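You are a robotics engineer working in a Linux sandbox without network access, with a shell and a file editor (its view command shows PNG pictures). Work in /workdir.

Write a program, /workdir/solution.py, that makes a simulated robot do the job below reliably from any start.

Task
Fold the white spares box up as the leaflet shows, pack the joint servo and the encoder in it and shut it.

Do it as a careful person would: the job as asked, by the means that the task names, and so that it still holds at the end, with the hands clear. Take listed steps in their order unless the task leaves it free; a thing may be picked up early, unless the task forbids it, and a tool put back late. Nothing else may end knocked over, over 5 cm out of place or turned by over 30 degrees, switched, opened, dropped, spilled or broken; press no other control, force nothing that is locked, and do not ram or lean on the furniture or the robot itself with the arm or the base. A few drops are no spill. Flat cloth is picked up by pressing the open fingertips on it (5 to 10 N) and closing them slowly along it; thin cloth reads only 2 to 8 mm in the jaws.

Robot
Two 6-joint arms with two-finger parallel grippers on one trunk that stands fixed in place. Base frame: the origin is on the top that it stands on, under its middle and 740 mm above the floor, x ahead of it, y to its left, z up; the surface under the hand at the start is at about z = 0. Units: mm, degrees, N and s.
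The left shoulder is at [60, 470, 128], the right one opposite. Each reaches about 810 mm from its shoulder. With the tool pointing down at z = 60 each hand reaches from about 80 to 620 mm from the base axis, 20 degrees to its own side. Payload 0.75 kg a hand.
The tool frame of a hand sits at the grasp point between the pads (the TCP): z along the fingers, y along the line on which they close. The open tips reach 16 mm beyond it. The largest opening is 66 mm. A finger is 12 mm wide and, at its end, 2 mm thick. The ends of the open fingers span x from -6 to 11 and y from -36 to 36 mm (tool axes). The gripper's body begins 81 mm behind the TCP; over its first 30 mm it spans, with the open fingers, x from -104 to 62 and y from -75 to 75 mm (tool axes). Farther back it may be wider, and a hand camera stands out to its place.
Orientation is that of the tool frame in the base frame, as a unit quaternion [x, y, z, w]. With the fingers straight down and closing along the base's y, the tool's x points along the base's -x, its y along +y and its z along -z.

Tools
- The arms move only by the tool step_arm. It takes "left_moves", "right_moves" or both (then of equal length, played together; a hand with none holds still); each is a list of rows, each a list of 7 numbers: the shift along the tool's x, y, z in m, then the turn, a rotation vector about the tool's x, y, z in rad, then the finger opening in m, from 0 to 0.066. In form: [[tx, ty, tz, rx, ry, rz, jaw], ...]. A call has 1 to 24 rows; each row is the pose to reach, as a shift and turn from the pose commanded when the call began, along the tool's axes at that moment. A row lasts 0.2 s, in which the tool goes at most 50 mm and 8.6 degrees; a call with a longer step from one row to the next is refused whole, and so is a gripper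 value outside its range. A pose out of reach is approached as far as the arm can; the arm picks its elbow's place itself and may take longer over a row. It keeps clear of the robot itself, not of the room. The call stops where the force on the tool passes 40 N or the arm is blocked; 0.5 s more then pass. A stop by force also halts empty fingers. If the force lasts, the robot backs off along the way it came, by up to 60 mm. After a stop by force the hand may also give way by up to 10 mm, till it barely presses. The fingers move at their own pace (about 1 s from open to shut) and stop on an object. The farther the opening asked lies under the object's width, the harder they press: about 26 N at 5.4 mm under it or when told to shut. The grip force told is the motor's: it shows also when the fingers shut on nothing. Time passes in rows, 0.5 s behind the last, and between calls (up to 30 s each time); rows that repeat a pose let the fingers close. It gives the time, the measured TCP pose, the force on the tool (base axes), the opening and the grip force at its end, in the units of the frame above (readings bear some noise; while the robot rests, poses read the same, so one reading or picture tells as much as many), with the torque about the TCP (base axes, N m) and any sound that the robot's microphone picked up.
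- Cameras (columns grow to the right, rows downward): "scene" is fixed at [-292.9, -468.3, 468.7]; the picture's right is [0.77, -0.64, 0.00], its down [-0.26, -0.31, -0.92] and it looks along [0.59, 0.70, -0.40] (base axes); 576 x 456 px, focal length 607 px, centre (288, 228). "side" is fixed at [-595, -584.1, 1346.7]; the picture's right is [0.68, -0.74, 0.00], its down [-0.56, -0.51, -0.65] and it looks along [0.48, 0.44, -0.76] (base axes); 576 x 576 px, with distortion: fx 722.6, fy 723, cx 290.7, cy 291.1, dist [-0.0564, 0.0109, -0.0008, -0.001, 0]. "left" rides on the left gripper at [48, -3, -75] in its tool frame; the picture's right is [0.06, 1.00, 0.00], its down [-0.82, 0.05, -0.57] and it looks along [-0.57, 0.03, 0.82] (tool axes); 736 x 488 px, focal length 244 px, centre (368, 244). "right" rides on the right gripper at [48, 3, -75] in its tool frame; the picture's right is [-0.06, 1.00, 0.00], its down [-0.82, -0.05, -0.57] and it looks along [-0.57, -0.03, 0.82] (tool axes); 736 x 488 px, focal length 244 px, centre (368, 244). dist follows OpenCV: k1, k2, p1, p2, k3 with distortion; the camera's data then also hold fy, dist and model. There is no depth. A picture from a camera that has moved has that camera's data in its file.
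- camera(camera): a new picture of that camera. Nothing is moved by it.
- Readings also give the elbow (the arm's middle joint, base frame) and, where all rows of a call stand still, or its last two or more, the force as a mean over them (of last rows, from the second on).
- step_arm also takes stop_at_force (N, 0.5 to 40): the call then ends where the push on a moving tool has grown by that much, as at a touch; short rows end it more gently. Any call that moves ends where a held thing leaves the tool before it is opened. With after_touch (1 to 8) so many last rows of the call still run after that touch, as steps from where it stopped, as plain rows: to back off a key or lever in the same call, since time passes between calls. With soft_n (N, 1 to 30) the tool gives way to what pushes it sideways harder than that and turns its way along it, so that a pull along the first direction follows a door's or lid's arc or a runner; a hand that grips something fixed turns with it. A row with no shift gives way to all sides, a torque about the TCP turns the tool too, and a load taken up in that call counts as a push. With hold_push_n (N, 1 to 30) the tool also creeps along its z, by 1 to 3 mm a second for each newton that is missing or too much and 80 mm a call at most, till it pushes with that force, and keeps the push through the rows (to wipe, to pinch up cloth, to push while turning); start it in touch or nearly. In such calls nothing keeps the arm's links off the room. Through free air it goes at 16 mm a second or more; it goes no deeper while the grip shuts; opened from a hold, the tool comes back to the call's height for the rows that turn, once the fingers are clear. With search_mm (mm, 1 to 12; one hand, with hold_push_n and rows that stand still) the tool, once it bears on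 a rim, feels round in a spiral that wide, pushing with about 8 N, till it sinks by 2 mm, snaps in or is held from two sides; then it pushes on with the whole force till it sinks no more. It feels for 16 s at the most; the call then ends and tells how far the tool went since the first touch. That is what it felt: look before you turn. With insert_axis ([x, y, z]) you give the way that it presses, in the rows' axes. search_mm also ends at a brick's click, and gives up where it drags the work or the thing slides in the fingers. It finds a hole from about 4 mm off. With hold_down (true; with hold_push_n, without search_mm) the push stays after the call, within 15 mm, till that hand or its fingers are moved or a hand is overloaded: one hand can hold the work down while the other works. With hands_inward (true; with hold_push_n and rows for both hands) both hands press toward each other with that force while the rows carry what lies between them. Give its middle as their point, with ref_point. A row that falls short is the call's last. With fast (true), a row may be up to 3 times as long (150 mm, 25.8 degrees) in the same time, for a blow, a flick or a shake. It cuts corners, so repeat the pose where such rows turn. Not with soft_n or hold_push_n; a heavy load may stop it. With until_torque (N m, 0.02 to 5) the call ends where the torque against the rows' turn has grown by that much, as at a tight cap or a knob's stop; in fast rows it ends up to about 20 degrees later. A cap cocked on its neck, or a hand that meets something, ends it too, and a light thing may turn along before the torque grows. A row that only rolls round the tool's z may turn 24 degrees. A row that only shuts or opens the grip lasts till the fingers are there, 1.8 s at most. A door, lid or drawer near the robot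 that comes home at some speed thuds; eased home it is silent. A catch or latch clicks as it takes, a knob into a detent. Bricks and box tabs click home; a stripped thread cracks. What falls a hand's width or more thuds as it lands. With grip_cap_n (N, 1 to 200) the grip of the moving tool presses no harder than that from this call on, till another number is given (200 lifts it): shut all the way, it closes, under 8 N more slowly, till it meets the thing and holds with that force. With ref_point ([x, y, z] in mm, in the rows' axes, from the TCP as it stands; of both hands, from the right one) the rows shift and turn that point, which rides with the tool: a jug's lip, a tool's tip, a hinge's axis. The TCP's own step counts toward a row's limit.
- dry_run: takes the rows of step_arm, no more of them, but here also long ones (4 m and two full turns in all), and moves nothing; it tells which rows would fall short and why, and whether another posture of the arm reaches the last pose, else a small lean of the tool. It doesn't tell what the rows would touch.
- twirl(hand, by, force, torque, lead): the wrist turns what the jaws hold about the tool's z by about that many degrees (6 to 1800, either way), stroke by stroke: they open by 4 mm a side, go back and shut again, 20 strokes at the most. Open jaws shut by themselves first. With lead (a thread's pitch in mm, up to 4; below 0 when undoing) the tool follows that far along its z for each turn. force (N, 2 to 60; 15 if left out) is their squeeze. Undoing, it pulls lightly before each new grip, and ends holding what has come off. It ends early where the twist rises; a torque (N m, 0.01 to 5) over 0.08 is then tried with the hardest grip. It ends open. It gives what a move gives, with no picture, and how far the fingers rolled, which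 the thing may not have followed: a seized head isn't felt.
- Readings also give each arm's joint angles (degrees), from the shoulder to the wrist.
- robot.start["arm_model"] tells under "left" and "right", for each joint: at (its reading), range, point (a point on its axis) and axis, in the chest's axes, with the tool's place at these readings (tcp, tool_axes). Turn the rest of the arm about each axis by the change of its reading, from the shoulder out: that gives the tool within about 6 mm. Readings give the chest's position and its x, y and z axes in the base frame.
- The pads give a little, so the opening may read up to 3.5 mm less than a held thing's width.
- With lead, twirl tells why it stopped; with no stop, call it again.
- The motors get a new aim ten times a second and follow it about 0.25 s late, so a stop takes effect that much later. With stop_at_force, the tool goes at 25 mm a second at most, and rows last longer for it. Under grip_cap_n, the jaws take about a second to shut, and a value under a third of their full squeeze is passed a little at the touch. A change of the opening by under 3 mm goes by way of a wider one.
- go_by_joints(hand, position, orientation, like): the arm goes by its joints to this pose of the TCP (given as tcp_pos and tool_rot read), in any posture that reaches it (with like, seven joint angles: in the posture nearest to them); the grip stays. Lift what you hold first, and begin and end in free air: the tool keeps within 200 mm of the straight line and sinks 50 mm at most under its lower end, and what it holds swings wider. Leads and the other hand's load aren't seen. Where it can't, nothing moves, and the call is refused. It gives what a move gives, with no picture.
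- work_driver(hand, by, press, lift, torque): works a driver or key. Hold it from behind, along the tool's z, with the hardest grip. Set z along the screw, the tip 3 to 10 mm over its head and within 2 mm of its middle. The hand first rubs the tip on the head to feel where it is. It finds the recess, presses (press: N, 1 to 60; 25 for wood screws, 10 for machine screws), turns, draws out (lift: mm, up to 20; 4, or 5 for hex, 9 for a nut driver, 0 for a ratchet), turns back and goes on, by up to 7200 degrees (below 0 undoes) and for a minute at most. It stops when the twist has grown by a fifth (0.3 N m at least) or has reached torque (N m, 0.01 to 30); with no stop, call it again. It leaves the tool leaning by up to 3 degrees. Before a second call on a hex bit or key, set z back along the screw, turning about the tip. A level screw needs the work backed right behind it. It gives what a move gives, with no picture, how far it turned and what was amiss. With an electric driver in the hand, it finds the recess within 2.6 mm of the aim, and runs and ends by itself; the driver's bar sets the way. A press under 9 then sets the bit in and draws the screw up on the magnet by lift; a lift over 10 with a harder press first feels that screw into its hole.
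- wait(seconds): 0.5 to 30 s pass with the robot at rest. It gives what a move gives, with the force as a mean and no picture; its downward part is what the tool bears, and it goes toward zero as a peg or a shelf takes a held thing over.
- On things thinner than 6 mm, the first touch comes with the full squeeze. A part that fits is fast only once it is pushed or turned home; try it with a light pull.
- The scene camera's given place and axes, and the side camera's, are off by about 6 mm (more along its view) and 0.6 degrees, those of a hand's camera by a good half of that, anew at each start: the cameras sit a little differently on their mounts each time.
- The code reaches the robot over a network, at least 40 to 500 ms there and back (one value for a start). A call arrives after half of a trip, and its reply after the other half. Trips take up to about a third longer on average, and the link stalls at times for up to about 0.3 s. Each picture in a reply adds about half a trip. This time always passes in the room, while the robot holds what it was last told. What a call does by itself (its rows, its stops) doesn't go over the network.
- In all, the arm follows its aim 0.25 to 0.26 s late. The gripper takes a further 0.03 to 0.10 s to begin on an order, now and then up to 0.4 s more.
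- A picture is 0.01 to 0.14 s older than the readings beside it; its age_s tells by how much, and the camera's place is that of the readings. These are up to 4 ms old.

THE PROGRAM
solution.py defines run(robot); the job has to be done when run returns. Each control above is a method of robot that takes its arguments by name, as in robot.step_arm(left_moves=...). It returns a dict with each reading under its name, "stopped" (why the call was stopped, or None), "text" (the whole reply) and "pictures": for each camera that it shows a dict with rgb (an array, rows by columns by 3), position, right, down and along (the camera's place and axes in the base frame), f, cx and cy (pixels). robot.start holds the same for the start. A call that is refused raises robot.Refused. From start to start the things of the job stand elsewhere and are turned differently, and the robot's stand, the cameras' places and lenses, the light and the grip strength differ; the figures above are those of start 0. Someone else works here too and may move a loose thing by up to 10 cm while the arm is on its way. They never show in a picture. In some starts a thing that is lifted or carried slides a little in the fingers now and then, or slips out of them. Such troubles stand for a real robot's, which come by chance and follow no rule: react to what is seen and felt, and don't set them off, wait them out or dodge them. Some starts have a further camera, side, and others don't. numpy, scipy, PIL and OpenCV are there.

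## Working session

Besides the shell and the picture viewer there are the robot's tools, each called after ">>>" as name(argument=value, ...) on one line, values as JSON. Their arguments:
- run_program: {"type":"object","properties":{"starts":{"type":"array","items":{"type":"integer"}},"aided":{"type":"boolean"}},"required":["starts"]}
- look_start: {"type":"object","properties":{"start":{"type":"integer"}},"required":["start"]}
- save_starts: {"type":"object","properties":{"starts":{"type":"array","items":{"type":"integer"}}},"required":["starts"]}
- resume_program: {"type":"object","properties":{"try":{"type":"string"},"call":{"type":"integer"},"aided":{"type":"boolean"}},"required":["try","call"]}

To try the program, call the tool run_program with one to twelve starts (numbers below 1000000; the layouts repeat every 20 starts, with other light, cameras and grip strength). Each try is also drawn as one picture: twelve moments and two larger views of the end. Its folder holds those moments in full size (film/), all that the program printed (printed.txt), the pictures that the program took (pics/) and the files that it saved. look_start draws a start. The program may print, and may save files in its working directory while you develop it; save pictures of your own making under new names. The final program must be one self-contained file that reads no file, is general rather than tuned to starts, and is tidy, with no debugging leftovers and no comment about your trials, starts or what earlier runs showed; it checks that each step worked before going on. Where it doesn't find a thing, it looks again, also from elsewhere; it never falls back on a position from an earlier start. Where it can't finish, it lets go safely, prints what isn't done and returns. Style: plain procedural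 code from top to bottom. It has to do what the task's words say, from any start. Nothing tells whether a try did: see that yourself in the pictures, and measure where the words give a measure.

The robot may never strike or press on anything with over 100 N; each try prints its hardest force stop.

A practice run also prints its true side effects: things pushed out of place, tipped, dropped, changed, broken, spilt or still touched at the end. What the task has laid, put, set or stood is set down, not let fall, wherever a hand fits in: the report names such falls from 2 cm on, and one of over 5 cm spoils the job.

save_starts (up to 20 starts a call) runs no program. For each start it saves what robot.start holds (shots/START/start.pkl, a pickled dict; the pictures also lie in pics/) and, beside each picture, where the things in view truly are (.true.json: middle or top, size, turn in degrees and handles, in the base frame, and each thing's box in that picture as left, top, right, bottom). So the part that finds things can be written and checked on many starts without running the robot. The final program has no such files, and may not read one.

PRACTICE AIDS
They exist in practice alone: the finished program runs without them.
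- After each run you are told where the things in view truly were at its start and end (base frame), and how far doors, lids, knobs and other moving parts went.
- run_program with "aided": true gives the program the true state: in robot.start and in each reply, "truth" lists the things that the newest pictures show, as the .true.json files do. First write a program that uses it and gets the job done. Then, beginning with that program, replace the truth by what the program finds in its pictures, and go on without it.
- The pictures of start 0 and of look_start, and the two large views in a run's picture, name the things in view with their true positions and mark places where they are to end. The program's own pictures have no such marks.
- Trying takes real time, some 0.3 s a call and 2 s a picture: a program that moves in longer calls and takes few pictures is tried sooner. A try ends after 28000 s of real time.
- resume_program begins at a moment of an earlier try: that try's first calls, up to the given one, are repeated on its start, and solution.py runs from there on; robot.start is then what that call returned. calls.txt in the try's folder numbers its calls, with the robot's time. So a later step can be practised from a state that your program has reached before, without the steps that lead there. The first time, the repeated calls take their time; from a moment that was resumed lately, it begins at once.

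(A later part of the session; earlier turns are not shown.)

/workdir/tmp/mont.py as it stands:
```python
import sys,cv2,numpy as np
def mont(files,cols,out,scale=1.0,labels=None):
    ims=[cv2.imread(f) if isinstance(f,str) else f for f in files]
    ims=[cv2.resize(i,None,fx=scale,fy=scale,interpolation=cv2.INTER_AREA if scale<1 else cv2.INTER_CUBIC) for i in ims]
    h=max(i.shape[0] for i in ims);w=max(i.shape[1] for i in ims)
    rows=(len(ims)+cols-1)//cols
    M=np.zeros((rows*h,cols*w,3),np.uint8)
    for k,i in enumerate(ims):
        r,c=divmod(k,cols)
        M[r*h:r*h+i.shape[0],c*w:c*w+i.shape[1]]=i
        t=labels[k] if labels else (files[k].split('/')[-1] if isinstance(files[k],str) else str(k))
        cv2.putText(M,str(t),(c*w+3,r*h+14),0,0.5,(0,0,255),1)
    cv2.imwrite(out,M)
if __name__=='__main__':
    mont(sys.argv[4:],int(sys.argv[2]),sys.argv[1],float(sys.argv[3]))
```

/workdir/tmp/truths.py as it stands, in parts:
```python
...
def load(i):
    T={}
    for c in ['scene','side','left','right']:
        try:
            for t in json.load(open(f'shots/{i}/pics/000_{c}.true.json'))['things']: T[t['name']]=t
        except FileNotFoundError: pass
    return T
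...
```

>>> run_program(starts=[0], aided=true)

```text
start 0: the program ran to its end; ended at 36 s after 24 calls; force stops 0; side effects: none; picture: runs/002_start0/film.png
truly, at the start (base frame, mm): white spares box middle [194.0, 117.0, 2.0], turned 29.0 degrees; joint servo middle [184.0, -83.0, 10.0], turned 142.0 degrees; white spares box inside top [193.0, 118.0, 3.0], turned 29.0 degrees; encoder middle [410.0, -79.0, 10.0], turned -112.0 degrees; white spares box inner wall middle [274.0, -24.0, 2.0], turned to 0.0 degrees (shut 90.0, open 0.0); white spares box wall top middle [260.0, 0.0, 2.0], turned to -0.0 degrees (shut 90.0, open 0.0); leaflet middle [529.0, 259.0, 133.0], turned -94.0 degrees; white spares box front wall middle [246.0, 24.0, 2.0], turned to -0.0 degrees (shut 90.0, open 0.0); white spares box right side middle [282.0, 166.0, 2.0], turned to -0.0 degrees (shut 90.0, open 0.0); white spares box right front ear middle [335.0, 73.0, 2.0], turned to -0.0 degrees (shut 90.0, open 0.0); white spares box right back ear middle [230.0, 258.0, 2.0], turned to 0.0 degrees (shut 90.0, open 0.0); yellow patch lead middle [352.0, -241.0, 3.0]; red patch lead middle [267.0, -241.0, 3.0]; blue patch lead middle [437.0, -242.0, 3.0]; white spares box left front ear middle [159.0, -27.0, 2.0], turned to -0.0 degrees (shut 90.0, open 0.0); white spares box right lid wing middle [170.0, 345.0, 2.0], turned to 0.0 degrees (shut 90.0, open 0.0)
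truly, at the end (base frame, mm): white spares box middle [194.0, 117.0, 2.0], turned 29.0 degrees; joint servo middle [184.0, -83.0, 10.0], turned 142.0 degrees; white spares box inside top [193.0, 118.0, 3.0], turned 29.0 degrees; encoder middle [410.0, -79.0, 10.0], turned -112.0 degrees; white spares box front wall middle [246.0, 24.0, 2.0], turned to -0.0 degrees (shut 90.0, open 0.0); white spares box wall top middle [260.0, 0.0, 2.0], turned to -0.0 degrees (shut 90.0, open 0.0); white spares box inner wall middle [274.0, -24.0, 2.0], turned to 0.0 degrees (shut 90.0, open 0.0); white spares box right front ear middle [335.0, 73.0, 2.0], turned to -0.0 degrees (shut 90.0, open 0.0); white spares box left front ear middle [159.0, -27.0, 2.0], turned to -0.0 degrees (shut 90.0, open 0.0); white spares box right side middle [282.0, 166.0, 2.0], turned to -0.0 degrees (shut 90.0, open 0.0); white spares box left side middle [106.0, 67.0, 2.0], turned to -0.0 degrees (shut 90.0, open 0.0); yellow patch lead middle [352.0, -241.0, 3.0]; white spares box back wall middle [142.0, 209.0, 2.0], turned to -0.0 degrees (shut 90.0, open 0.0); red patch lead middle [267.0, -241.0, 3.0]; blue patch lead middle [437.0, -242.0, 3.0]; white spares box right back ear middle [230.0, 258.0, 2.0], turned to 0.0 degrees (shut 90.0, open 0.0)
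truly, parts that move: white spares box inner wall turns from 90 (shut) to 0 (open) degrees: 0 at the start, 0 to 0 on the way, 0 at the end; white spares box wall top turns from 90 (shut) to 0 (open) degrees: -0 at the start, -0 to -0 on the way, -0 at the end; white spares box front wall turns from 90 (shut) to 0 (open) degrees: -0 at the start, -0 to -0 on the way, -0 at the end; white spares box right side turns from 90 (shut) to 0 (open) degrees: -0 at the start, -0 to -0 on the way, -0 at the end; white spares box right front ear turns from 90 (shut) to 0 (open) degrees: -0 at the start, -0 to -0 on the way, -0 at the end; white spares box right back ear turns from 90 (shut) to 0 (open) degrees: 0 at the start, 0 to 0 on the way, 0 at the end; white spares box left front ear turns from 90 (shut) to 0 (open) degrees: -0 at the start, -0 to -0 on the way, -0 at the end; white spares box right lid wing turns from 90 (shut) to 0 (open) degrees: 0 at the start, 0 to 0 on the way, 0 at the end
/workdir/runs/002_start0 ['.link', 'solution.py', 'printed.txt', 'pics'] True
left [380, 259, 220] -> [381.3, 259.5, 214.7] [-0.6  1.   0.2] None []
t: 2.5
left_tcp_pos: [381.3, 259.5, 214.7]
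left_tool_rot: [-0.001, 0.891, 0.005, 0.454]
left_wrist_force: [6.3, -6.7, -0.2]
left_ft_torque: [0.07, 0.11, 0.13]
left_grip_width: 65.8
left_gripper_force: 0.1
left_joint angles: [53.0, -14.3, 0.0, 124.1, -59.0, 49.6, 85.4]
left_elbow: [48.3, 482.3, 433.7]
right_tcp_pos: [346.3, -72.7, 205.4]
right_tool_rot: [-0.001, 1.0, -0.005, -0.004]
right_wrist_force: [0.9, 0.1, 0.2]
right_ft_torque: [-0.06, 0.11, 0.02]
right_grip_width: 65.8
right_gripper_force: 0.1
right_joint angles: [54.2, 28.4, 0.0, 53.6, 0.1, 98.7, 54.1]
right_elbow: [171.3, -311.4, 366.2]
left joints allow a turn about the tool's z of: [260.0, -90.0]
chest position: [0.1, 0.1, 127.8]
chest axes: [[1.0, 0.0, 0.0], [0.0, 1.0, 0.0], [0.0, 0.0, 1.0]]
taken
dict_keys(['stopped', 'text', 'taken', 'truth', 'pictures'])
left [480, 360, 235] -> [475.2, 359.9, 235.3] [ 0.1 -0.1 -0. ] None []
left [435, 360, 150] -> [437.1, 360.4, 150.5] [-0.1  0.1 -0.6] None []
left [480, 259, 235] -> [476.9, 264.1, 236.4] [ 0.3 -0.1 -0.4] None []
left [435, 259, 150] -> [434.7, 260.5, 158.1] [ 0.2 -0.4 -0.7] None []
left [480, 160, 235] -> [477.7, 166.0, 238.7] [ 0.  -0.2 -0.3] None []
left [435, 160, 150] -> [437.1, 161.6, 156.1] [ 0.  -0.3 -0.8] None []
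left [340, 245, 230] -> [341.4, 243.0, 221.7] [-0.9  0.6  0.2] None []
right [340, -200, 230] -> [343.4, -198.8, 226.0] [ 0.5  0.7 -0.1] None []
left [200, 200, 200] -> [204.0, 199.7, 194.1] [-1.  -0.1 -0.2] None []
left [200, 100, 200] -> [201.9, 105.1, 199.9] [-0.1 -0.7 -0.1] None []
left [160, 300, 150] -> [159.7, 295.4, 149.7] [-0.4  0.2  0.1] None []
left [240, 50, 120] -> [242.2, 52.0, 120.0] [-0.  -0.6  0.1] None []
```

```bash
cd /workdir; ls runs/002_start0 runs/002_start0/*/; cat runs/002_start0/calls.txt | cut -c1-200 | head; python3 tmp/mont.py tmp/m1.png 2 1.3 $(ls runs/002_start0/pics/*left.png | sed -n 2,7p)
```

```text
runs/002_start0:
calls.txt
film
film.png
pics
printed.txt
solution.py

runs/002_start0/film/:
00_0s.png
01_5s.png
02_5s.png
03_11s.png
04_11s.png
05_18s.png
06_18s.png
07_24s.png
08_24s.png
09_31s.png
10_31s.png
11_36s.png

runs/002_start0/pics/:
000_left.json
000_left.png
000_right.json
000_right.png
000_scene.json
000_scene.png
000_side.json
000_side.png
002_left.json
002_left.png
005_left.json
005_left.png
007_left.json
007_left.png
009_left.json
009_left.png
012_left.json
012_left.png
014_left.json
014_left.png
017_left.json
017_left.png
022_left.json
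022_left.png
024_left.json
024_left.png
027_left.json
027_left.png
029_left.json
029_left.png
1 2.5 s step_arm
2 2.9 s camera
3 5.1 s step_arm
4 5.6 s camera
5 7.6 s step_arm
6 8.1 s camera
7 10.3 s step_arm
8 10.8 s camera
9 12.9 s step_arm
10 13.4 s camera
```

View /workdir/tmp/m1.png

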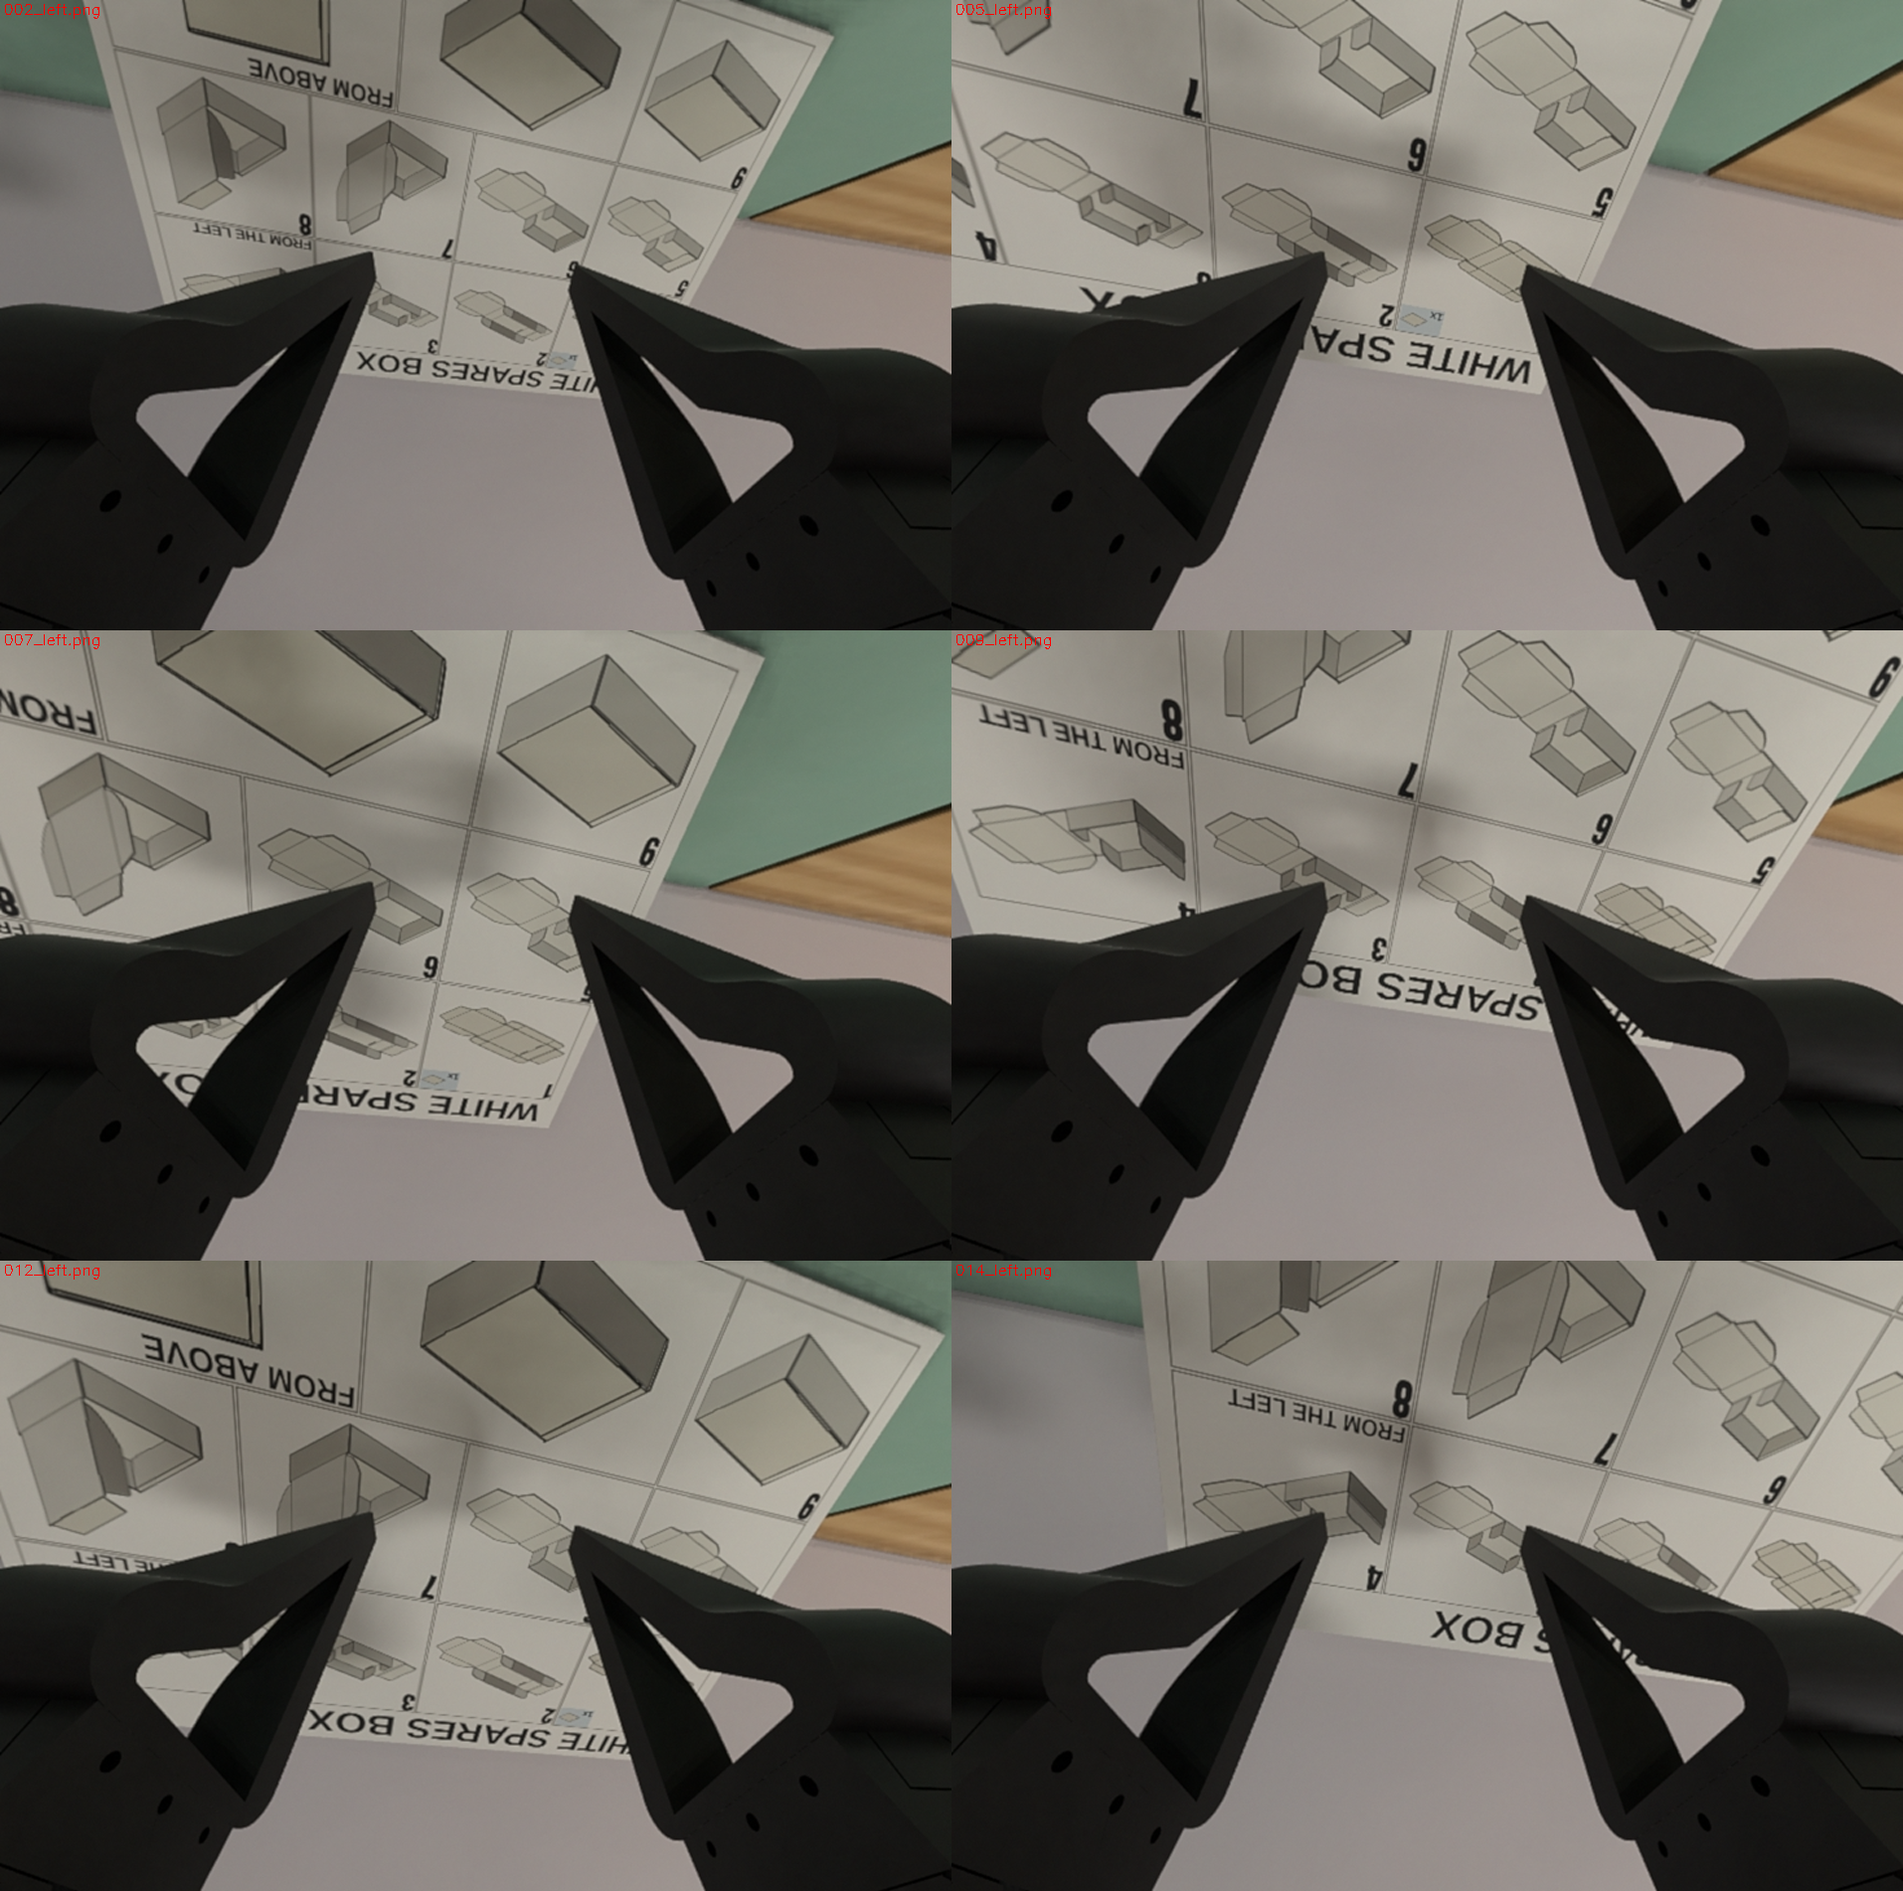

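```bash
cd /workdir; python3 - <<'E'
import cv2,sys
sys.path.insert(0,'tmp')
from mont import *
P='runs/002_start0/pics/'
def c(f,x0,y0,x1,y1): 
    i=cv2.imread(P+f)[y0:y1,x0:x1][::-1,::-1]; return cv2.resize(i,None,fx=2.4,fy=2.4,interpolation=cv2.INTER_CUBIC)
mont([c('005_left.png',0,0,600,250),c('009_left.png',0,0,600,250),c('012_left.png',0,0,736,250)],1,'tmp/m1.png')
mont([P+f'0{k}_left.png' for k in (22,24,27,29)],2,'tmp/m2.png',1.3)
E
```

```text
(no output)
```

View /workdir/tmp/m1.png

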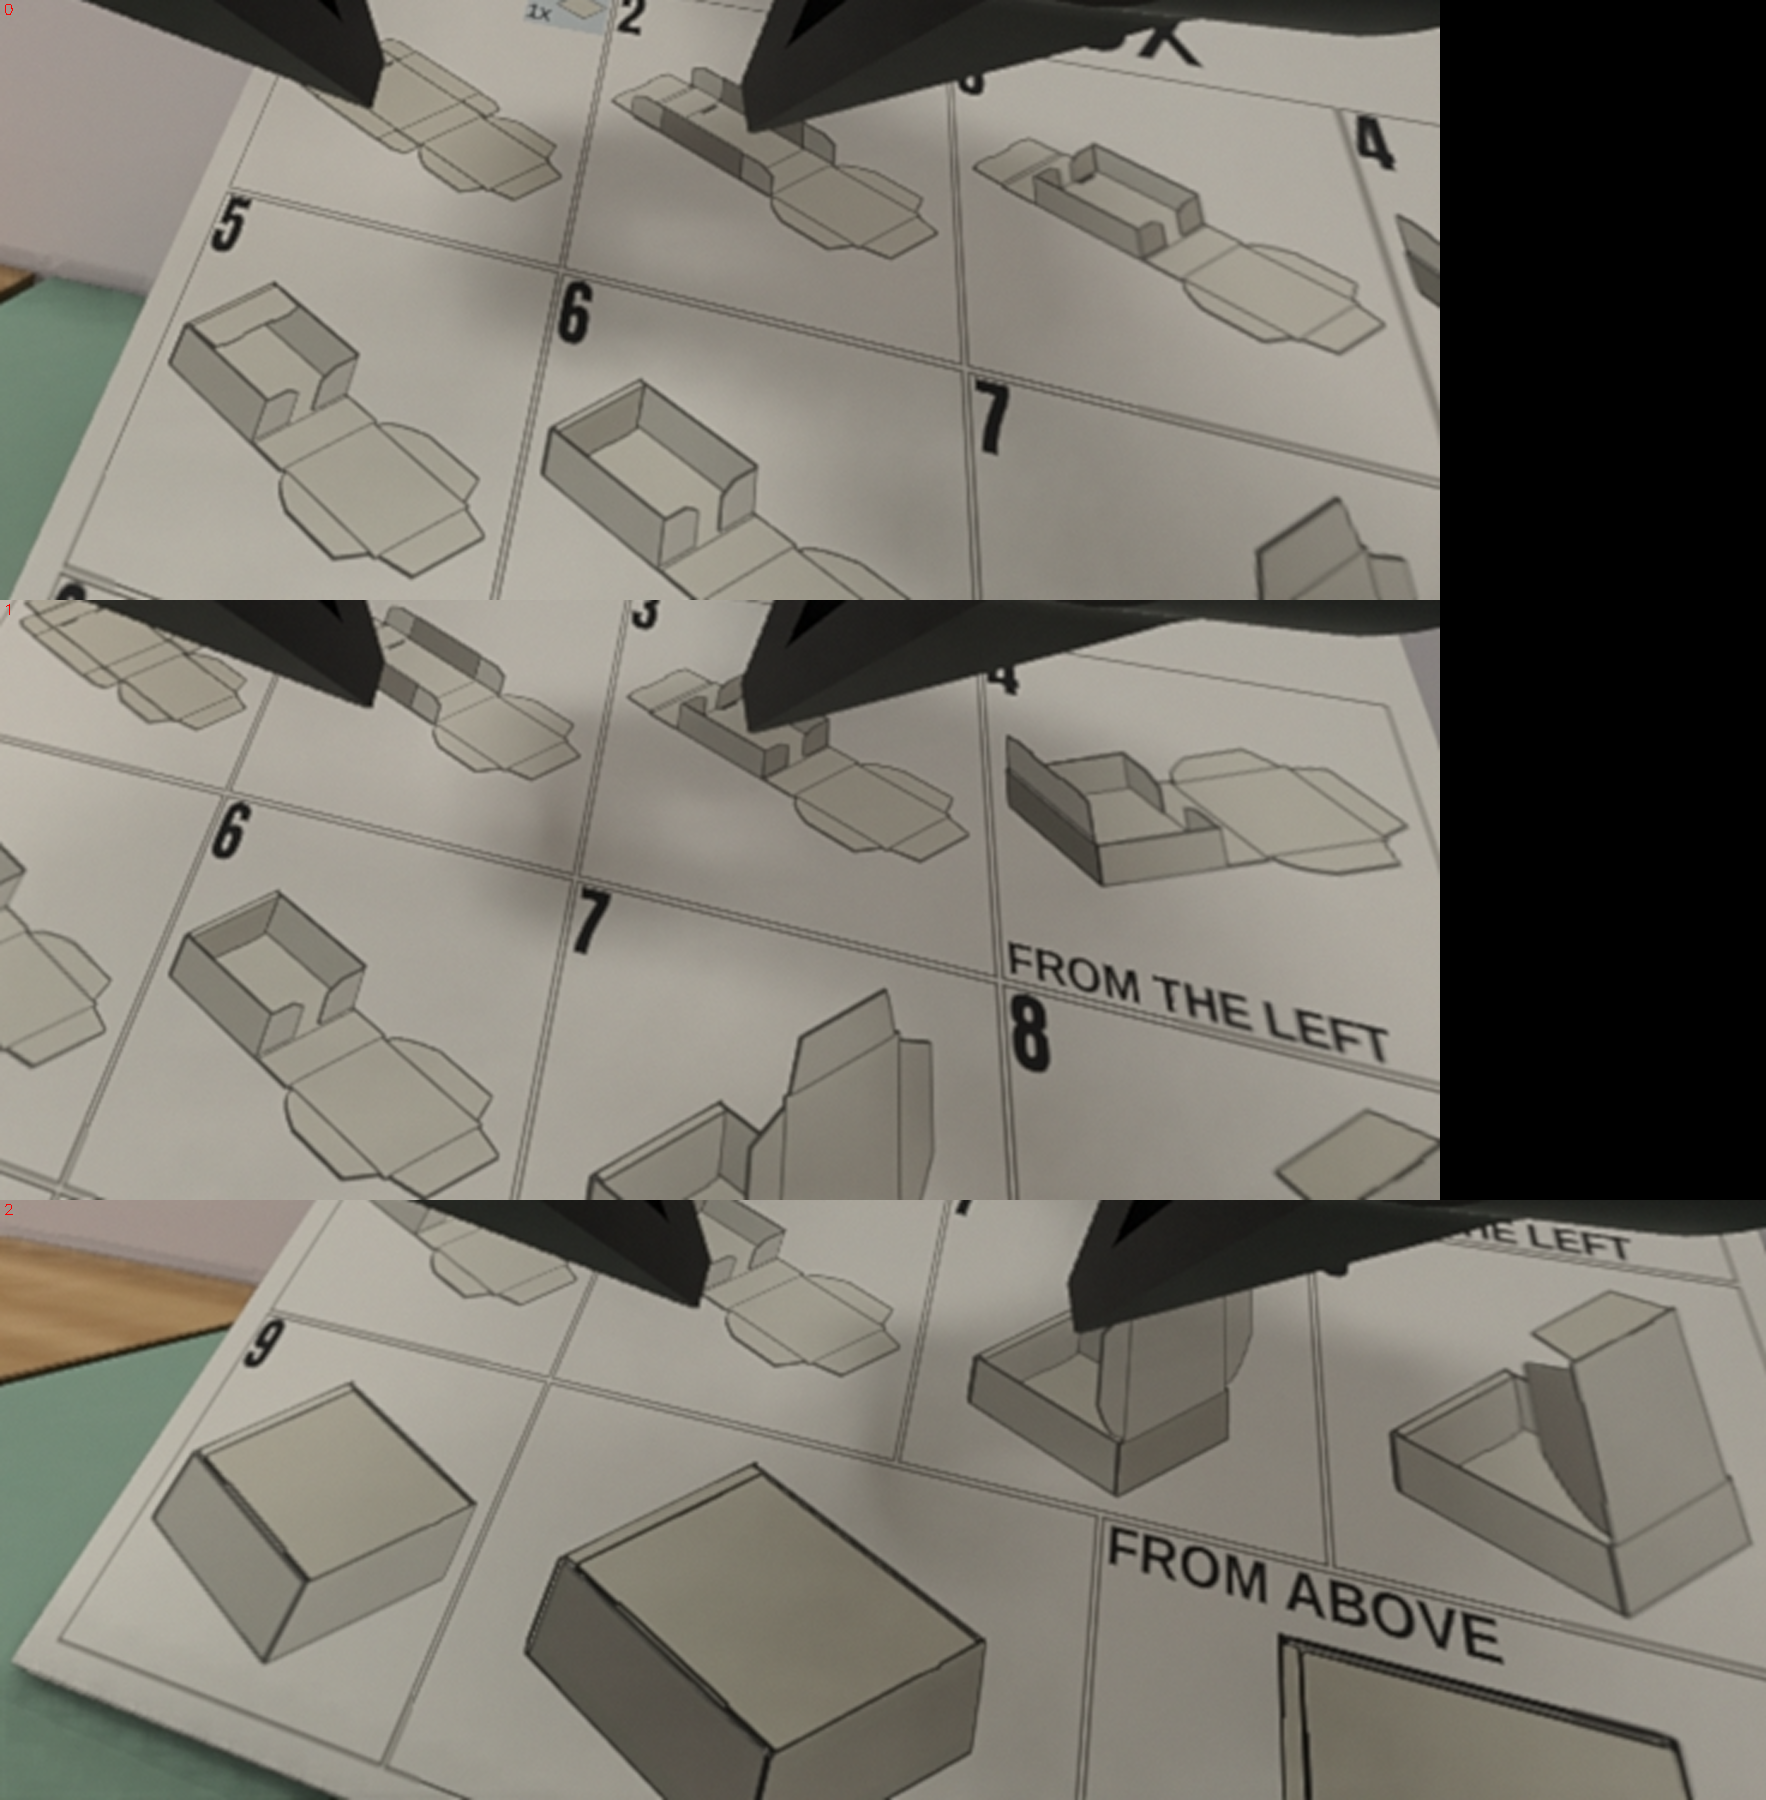

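View /workdir/tmp/m2.png

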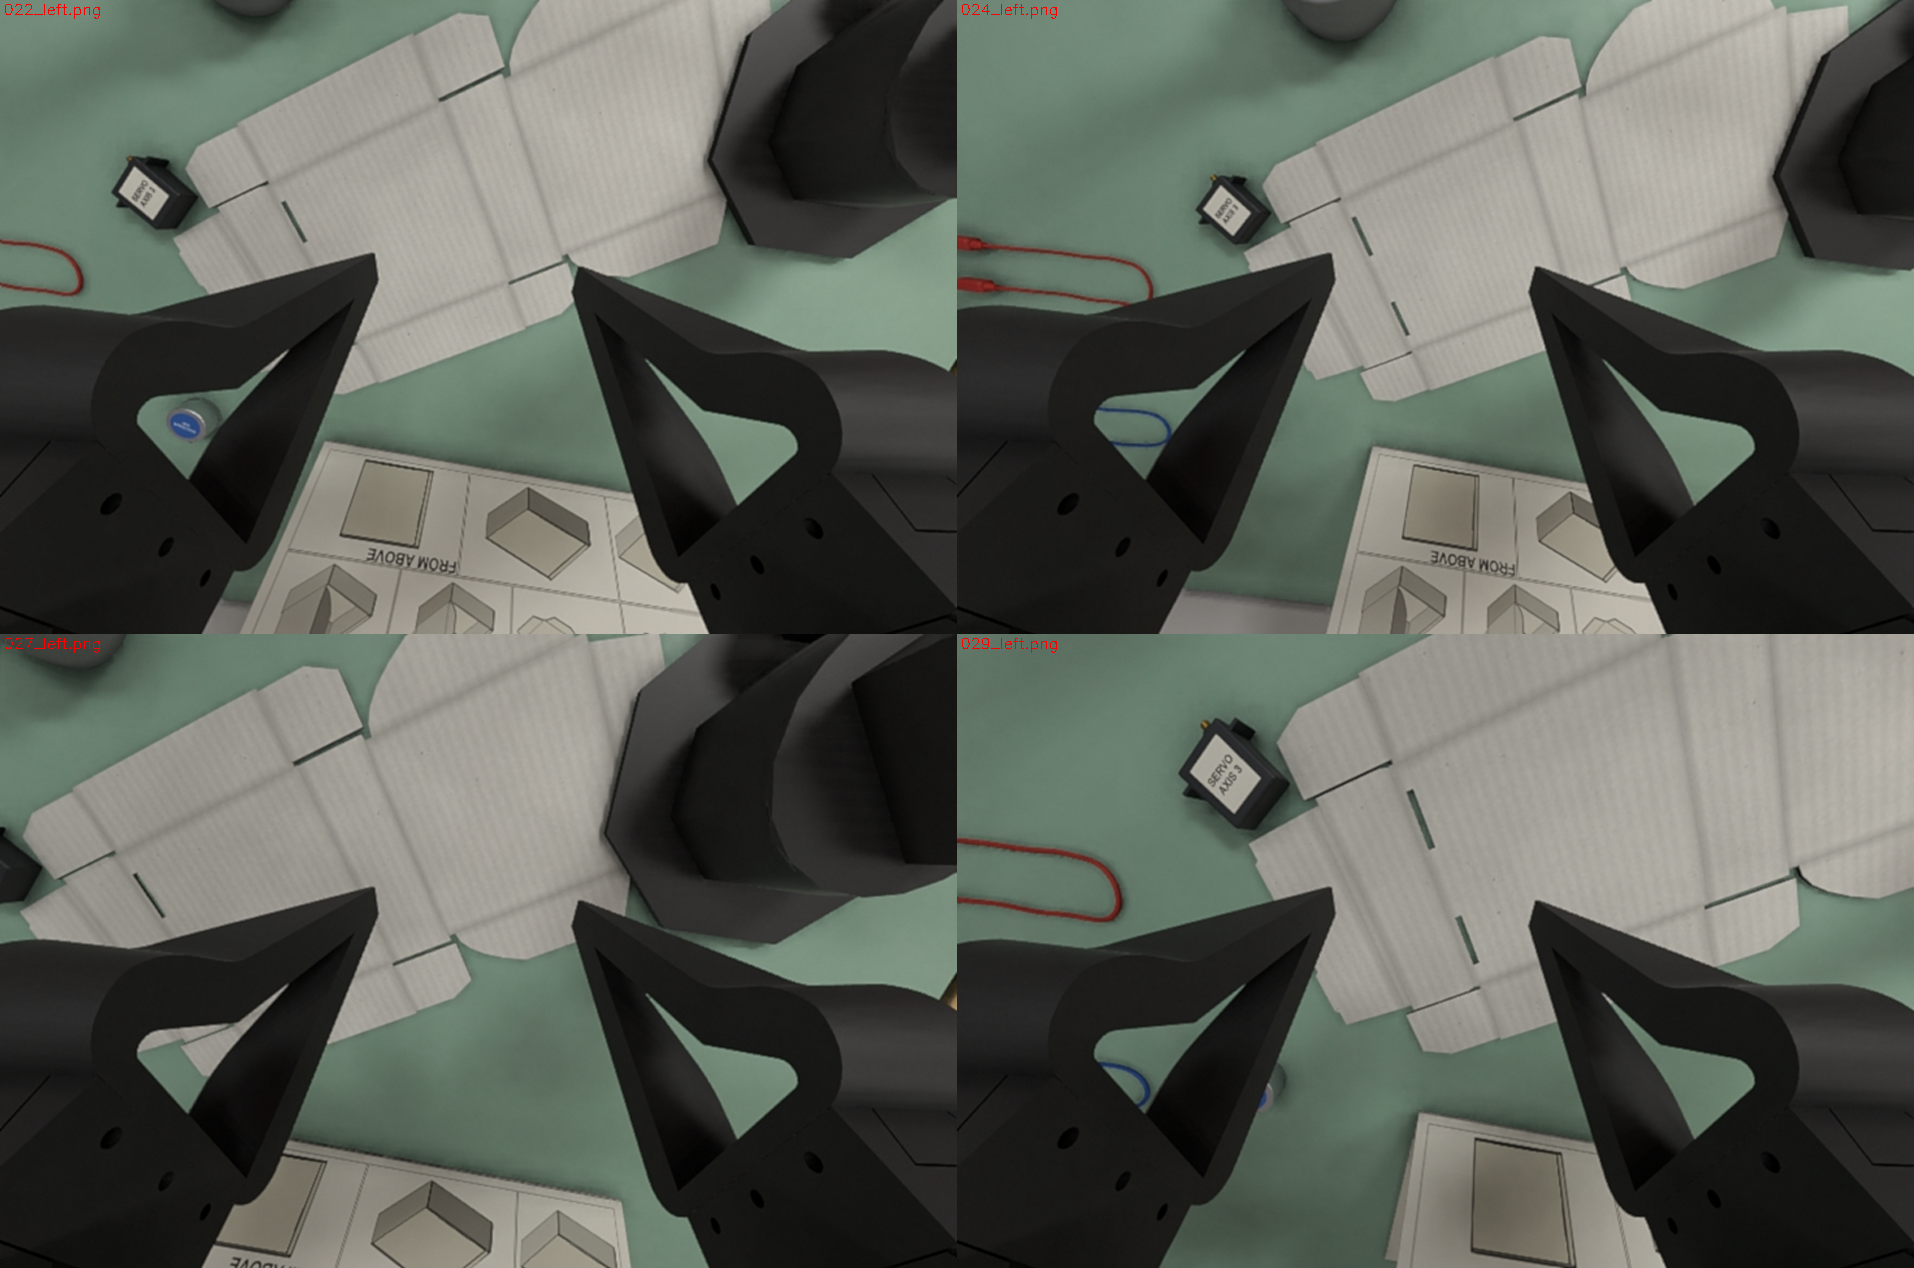

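```bash
cd /workdir; python3 -m pip list 2>/dev/null | head -30; which gcc cc
cat > solution.py <<'E'
import numpy as np, os, pickle, time
from scipy.spatial.transform import Rotation as Rot
DOWN=np.array([[-1.,0,0],[0,1,0],[0,0,-1]])
def rot(ax,deg):
    return Rot.from_rotvec(np.radians(deg)*np.array(ax,float)).as_matrix()
X,Y,Z=np.eye(3)
def run(robot):
    s=robot.start
    log=[]
    cmd={h:[np.array(s[h+'_tcp_pos']),Rot.from_quat(s[h+'_tool_rot']).as_matrix()] for h in('left','right')}
    def move(h,p,R,jaw=66,hold=1,**kw):
        p0,R0=cmd[h]
        d=R0.T@(np.array(p)-p0); rv=Rot.from_matrix(R0.T@R).as_rotvec()
        n=max(1,int(np.ceil(max(np.linalg.norm(d)/30,np.degrees(np.linalg.norm(rv))/8))))
        rows=[list(d*k/n/1000)+list(rv*k/n)+[jaw/1000] for k in range(1,n+1)]
        rows+=rows[-1:]*hold
        r=robot.step_arm(**{h+'_moves':rows[:24]},**kw)
        cmd[h]=[np.array(p,float),R]
        log.append(dict(kind='move',h=h,p=np.array(p,float),R=R,r=r))
        if r['stopped']: print(r['stopped'])
        return r
    def cam(c):
        r=robot.camera(camera=c); log.append(dict(kind='cam',c=c,r=r))
    rng=np.random.default_rng(0)
    move('right',[300,-300,230],DOWN)
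    for h in ('left','right'):
        for k in range(22):
            p=[rng.uniform(170,290),rng.uniform(0,230),rng.uniform(90,210)]
            yaw=rng.uniform(-70,70)+(0 if h=='left' else 20)
            R=rot(X,rng.uniform(-5,25)*(-1 if h=='left' else 1))@rot(Y,rng.uniform(-15,20))@rot(Z,yaw)@DOWN
            move(h,p,R,jaw=66 if k%2 else 0,hold=5)
            cam(h)
        # small steps
        p=np.array([230.,100,120]);move(h,p,DOWN)
        for ax in range(3):
            for sg in (1,-1):
                for k in range(8):
                    p=p+sg*2*np.eye(3)[ax]; move(h,p,DOWN,hold=0)
        if h=='left': move('left',[300,330,230],DOWN)
    # finger shape
    move('right',[250,-20,160],rot(X,55)@rot(Z,90)@DOWN)
    for yaw in (0,45,90):
        for jaw in (0,66):
            move('left',[250,130,130],rot(Z,-yaw)@DOWN,jaw=jaw,hold=5)
            cam('right')
    pickle.dump(dict(start=s,log=log),open('log.pkl','wb'))
E
```

```text
which: no gcc in (/usr/local/sbin:/usr/local/bin:/usr/sbin:/usr/bin:/sbin:/bin)
which: no cc in (/usr/local/sbin:/usr/local/bin:/usr/sbin:/usr/bin:/sbin:/bin)
```

>>> run_program(starts=[13], aided=true)

```text
start 13: the program ran to its end; ended at 250 s after 201 calls; force stops 0; side effects: none; picture: runs/003_start13/film.png
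truly, at the start (base frame, mm): white spares box middle [282.0, 136.0, 2.0], turned -9.0 degrees; joint servo middle [205.0, -173.0, 10.0], turned -24.0 degrees; white spares box inside top [283.0, 138.0, 3.0], turned -9.0 degrees; encoder middle [345.0, -124.0, 10.0], turned -59.0 degrees; white spares box right side middle [382.0, 120.0, 2.0], turned to -0.0 degrees (shut 90.0, open 0.0); white spares box right back ear middle [399.0, 224.0, 2.0], turned to 0.0 degrees (shut 90.0, open 0.0); white spares box back wall middle [299.0, 241.0, 2.0], turned to -0.0 degrees (shut 90.0, open 0.0); yellow patch lead middle [402.0, -291.0, 3.0]; red patch lead middle [317.0, -291.0, 3.0]; white spares box right front ear middle [365.0, 14.0, 2.0], turned to -0.0 degrees (shut 90.0, open 0.0); leaflet middle [589.0, 56.0, 133.0], turned -93.0 degrees; blue patch lead middle [487.0, -292.0, 3.0]; white spares box right lid wing middle [405.0, 329.0, 2.0], turned to 0.0 degrees (shut 90.0, open 0.0); white spares box front wall middle [265.0, 31.0, 2.0], turned to -0.0 degrees (shut 90.0, open 0.0); white spares box lid middle [315.0, 341.0, 2.0], turned to 0.0 degrees (shut 90.0, open 0.0); white spares box inner wall middle [257.0, -24.0, 2.0], turned to 0.0 degrees (shut 90.0, open 0.0)
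truly, at the end (base frame, mm): white spares box middle [282.0, 136.0, 2.0], turned -9.0 degrees; joint servo middle [205.0, -173.0, 10.0], turned -24.0 degrees; white spares box inside top [283.0, 138.0, 3.0], turned -9.0 degrees; encoder middle [345.0, -124.0, 10.0], turned -59.0 degrees; white spares box left side middle [182.0, 152.0, 2.0], turned to -0.0 degrees (shut 90.0, open 0.0); white spares box front wall middle [265.0, 31.0, 2.0], turned to -0.0 degrees (shut 90.0, open 0.0); white spares box left front ear middle [166.0, 46.0, 2.0], turned to -0.0 degrees (shut 90.0, open 0.0); white spares box wall top middle [261.0, 4.0, 2.0], turned to -0.0 degrees (shut 90.0, open 0.0); white spares box back wall middle [299.0, 241.0, 2.0], turned to -0.0 degrees (shut 90.0, open 0.0); white spares box right side middle [382.0, 120.0, 2.0], turned to -0.0 degrees (shut 90.0, open 0.0); white spares box left back ear middle [199.0, 256.0, 2.0], turned to 0.0 degrees (shut 90.0, open 0.0); white spares box inner wall middle [257.0, -24.0, 2.0], turned to 0.0 degrees (shut 90.0, open 0.0); white spares box right front ear middle [365.0, 14.0, 2.0], turned to -0.0 degrees (shut 90.0, open 0.0); white spares box right back ear middle [399.0, 224.0, 2.0], turned to 0.0 degrees (shut 90.0, open 0.0); white spares box lid middle [315.0, 341.0, 2.0], turned to 0.0 degrees (shut 90.0, open 0.0); white spares box left lid wing middle [226.0, 358.0, 2.0], turned to 0.0 degrees (shut 90.0, open 0.0)
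truly, parts that move: white spares box right side turns from 90 (shut) to 0 (open) degrees: -0 at the start, -0 to -0 on the way, -0 at the end; white spares box right back ear turns from 90 (shut) to 0 (open) degrees: 0 at the start, 0 to 0 on the way, 0 at the end; white spares box back wall turns from 90 (shut) to 0 (open) degrees: -0 at the start, -0 to -0 on the way, -0 at the end; white spares box right front ear turns from 90 (shut) to 0 (open) degrees: -0 at the start, -0 to -0 on the way, -0 at the end; white spares box right lid wing turns from 90 (shut) to 0 (open) degrees: 0 at the start, 0 to 0 on the way, 0 at the end; white spares box front wall turns from 90 (shut) to 0 (open) degrees: -0 at the start, -0 to -0 on the way, -0 at the end; white spares box lid turns from 90 (shut) to 0 (open) degrees: 0 at the start, 0 to 0 on the way, 0 at the end; white spares box inner wall turns from 90 (shut) to 0 (open) degrees: 0 at the start, 0 to 0 on the way, 0 at the end
```

```bash
cd /workdir; python3 - <<'E'
import pickle,sys,cv2,numpy as np
sys.path.insert(0,'tmp')
from mont import *
L=pickle.load(open('runs/003_start13/log.pkl','rb'))['log']
C=[e['r']['pictures'][e['c']] for e in L if e['kind']=='cam']
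print(len(C), L[1]['r'].keys(), len(L[3]['r']['truth']), type(L[3]['r']['truth']))
mont([c['rgb'][...,::-1].copy() for c in C[-6:]],2,'tmp/m1.png',1.0)
mont([c['rgb'][...,::-1].copy() for c in C[:12]],4,'tmp/m2.png',0.5)
E
```

```text
50 dict_keys(['stopped', 'text', 't', 'left_tcp_pos', 'left_tool_rot', 'left_wrist_force', 'left_mean force', 'left_ft_torque', 'left_grip_width', 'left_gripper_force', 'left_joint angles', 'left_elbow', 'right_tcp_pos', 'right_tool_rot', 'right_wrist_force', 'right_mean force', 'right_ft_torque', 'right_grip_width', 'right_gripper_force', 'right_joint angles', 'right_elbow', "left joints allow a turn about the tool's z of", 'chest position', 'chest axes', 'truth', 'pictures']) 16 <class 'list'>
```

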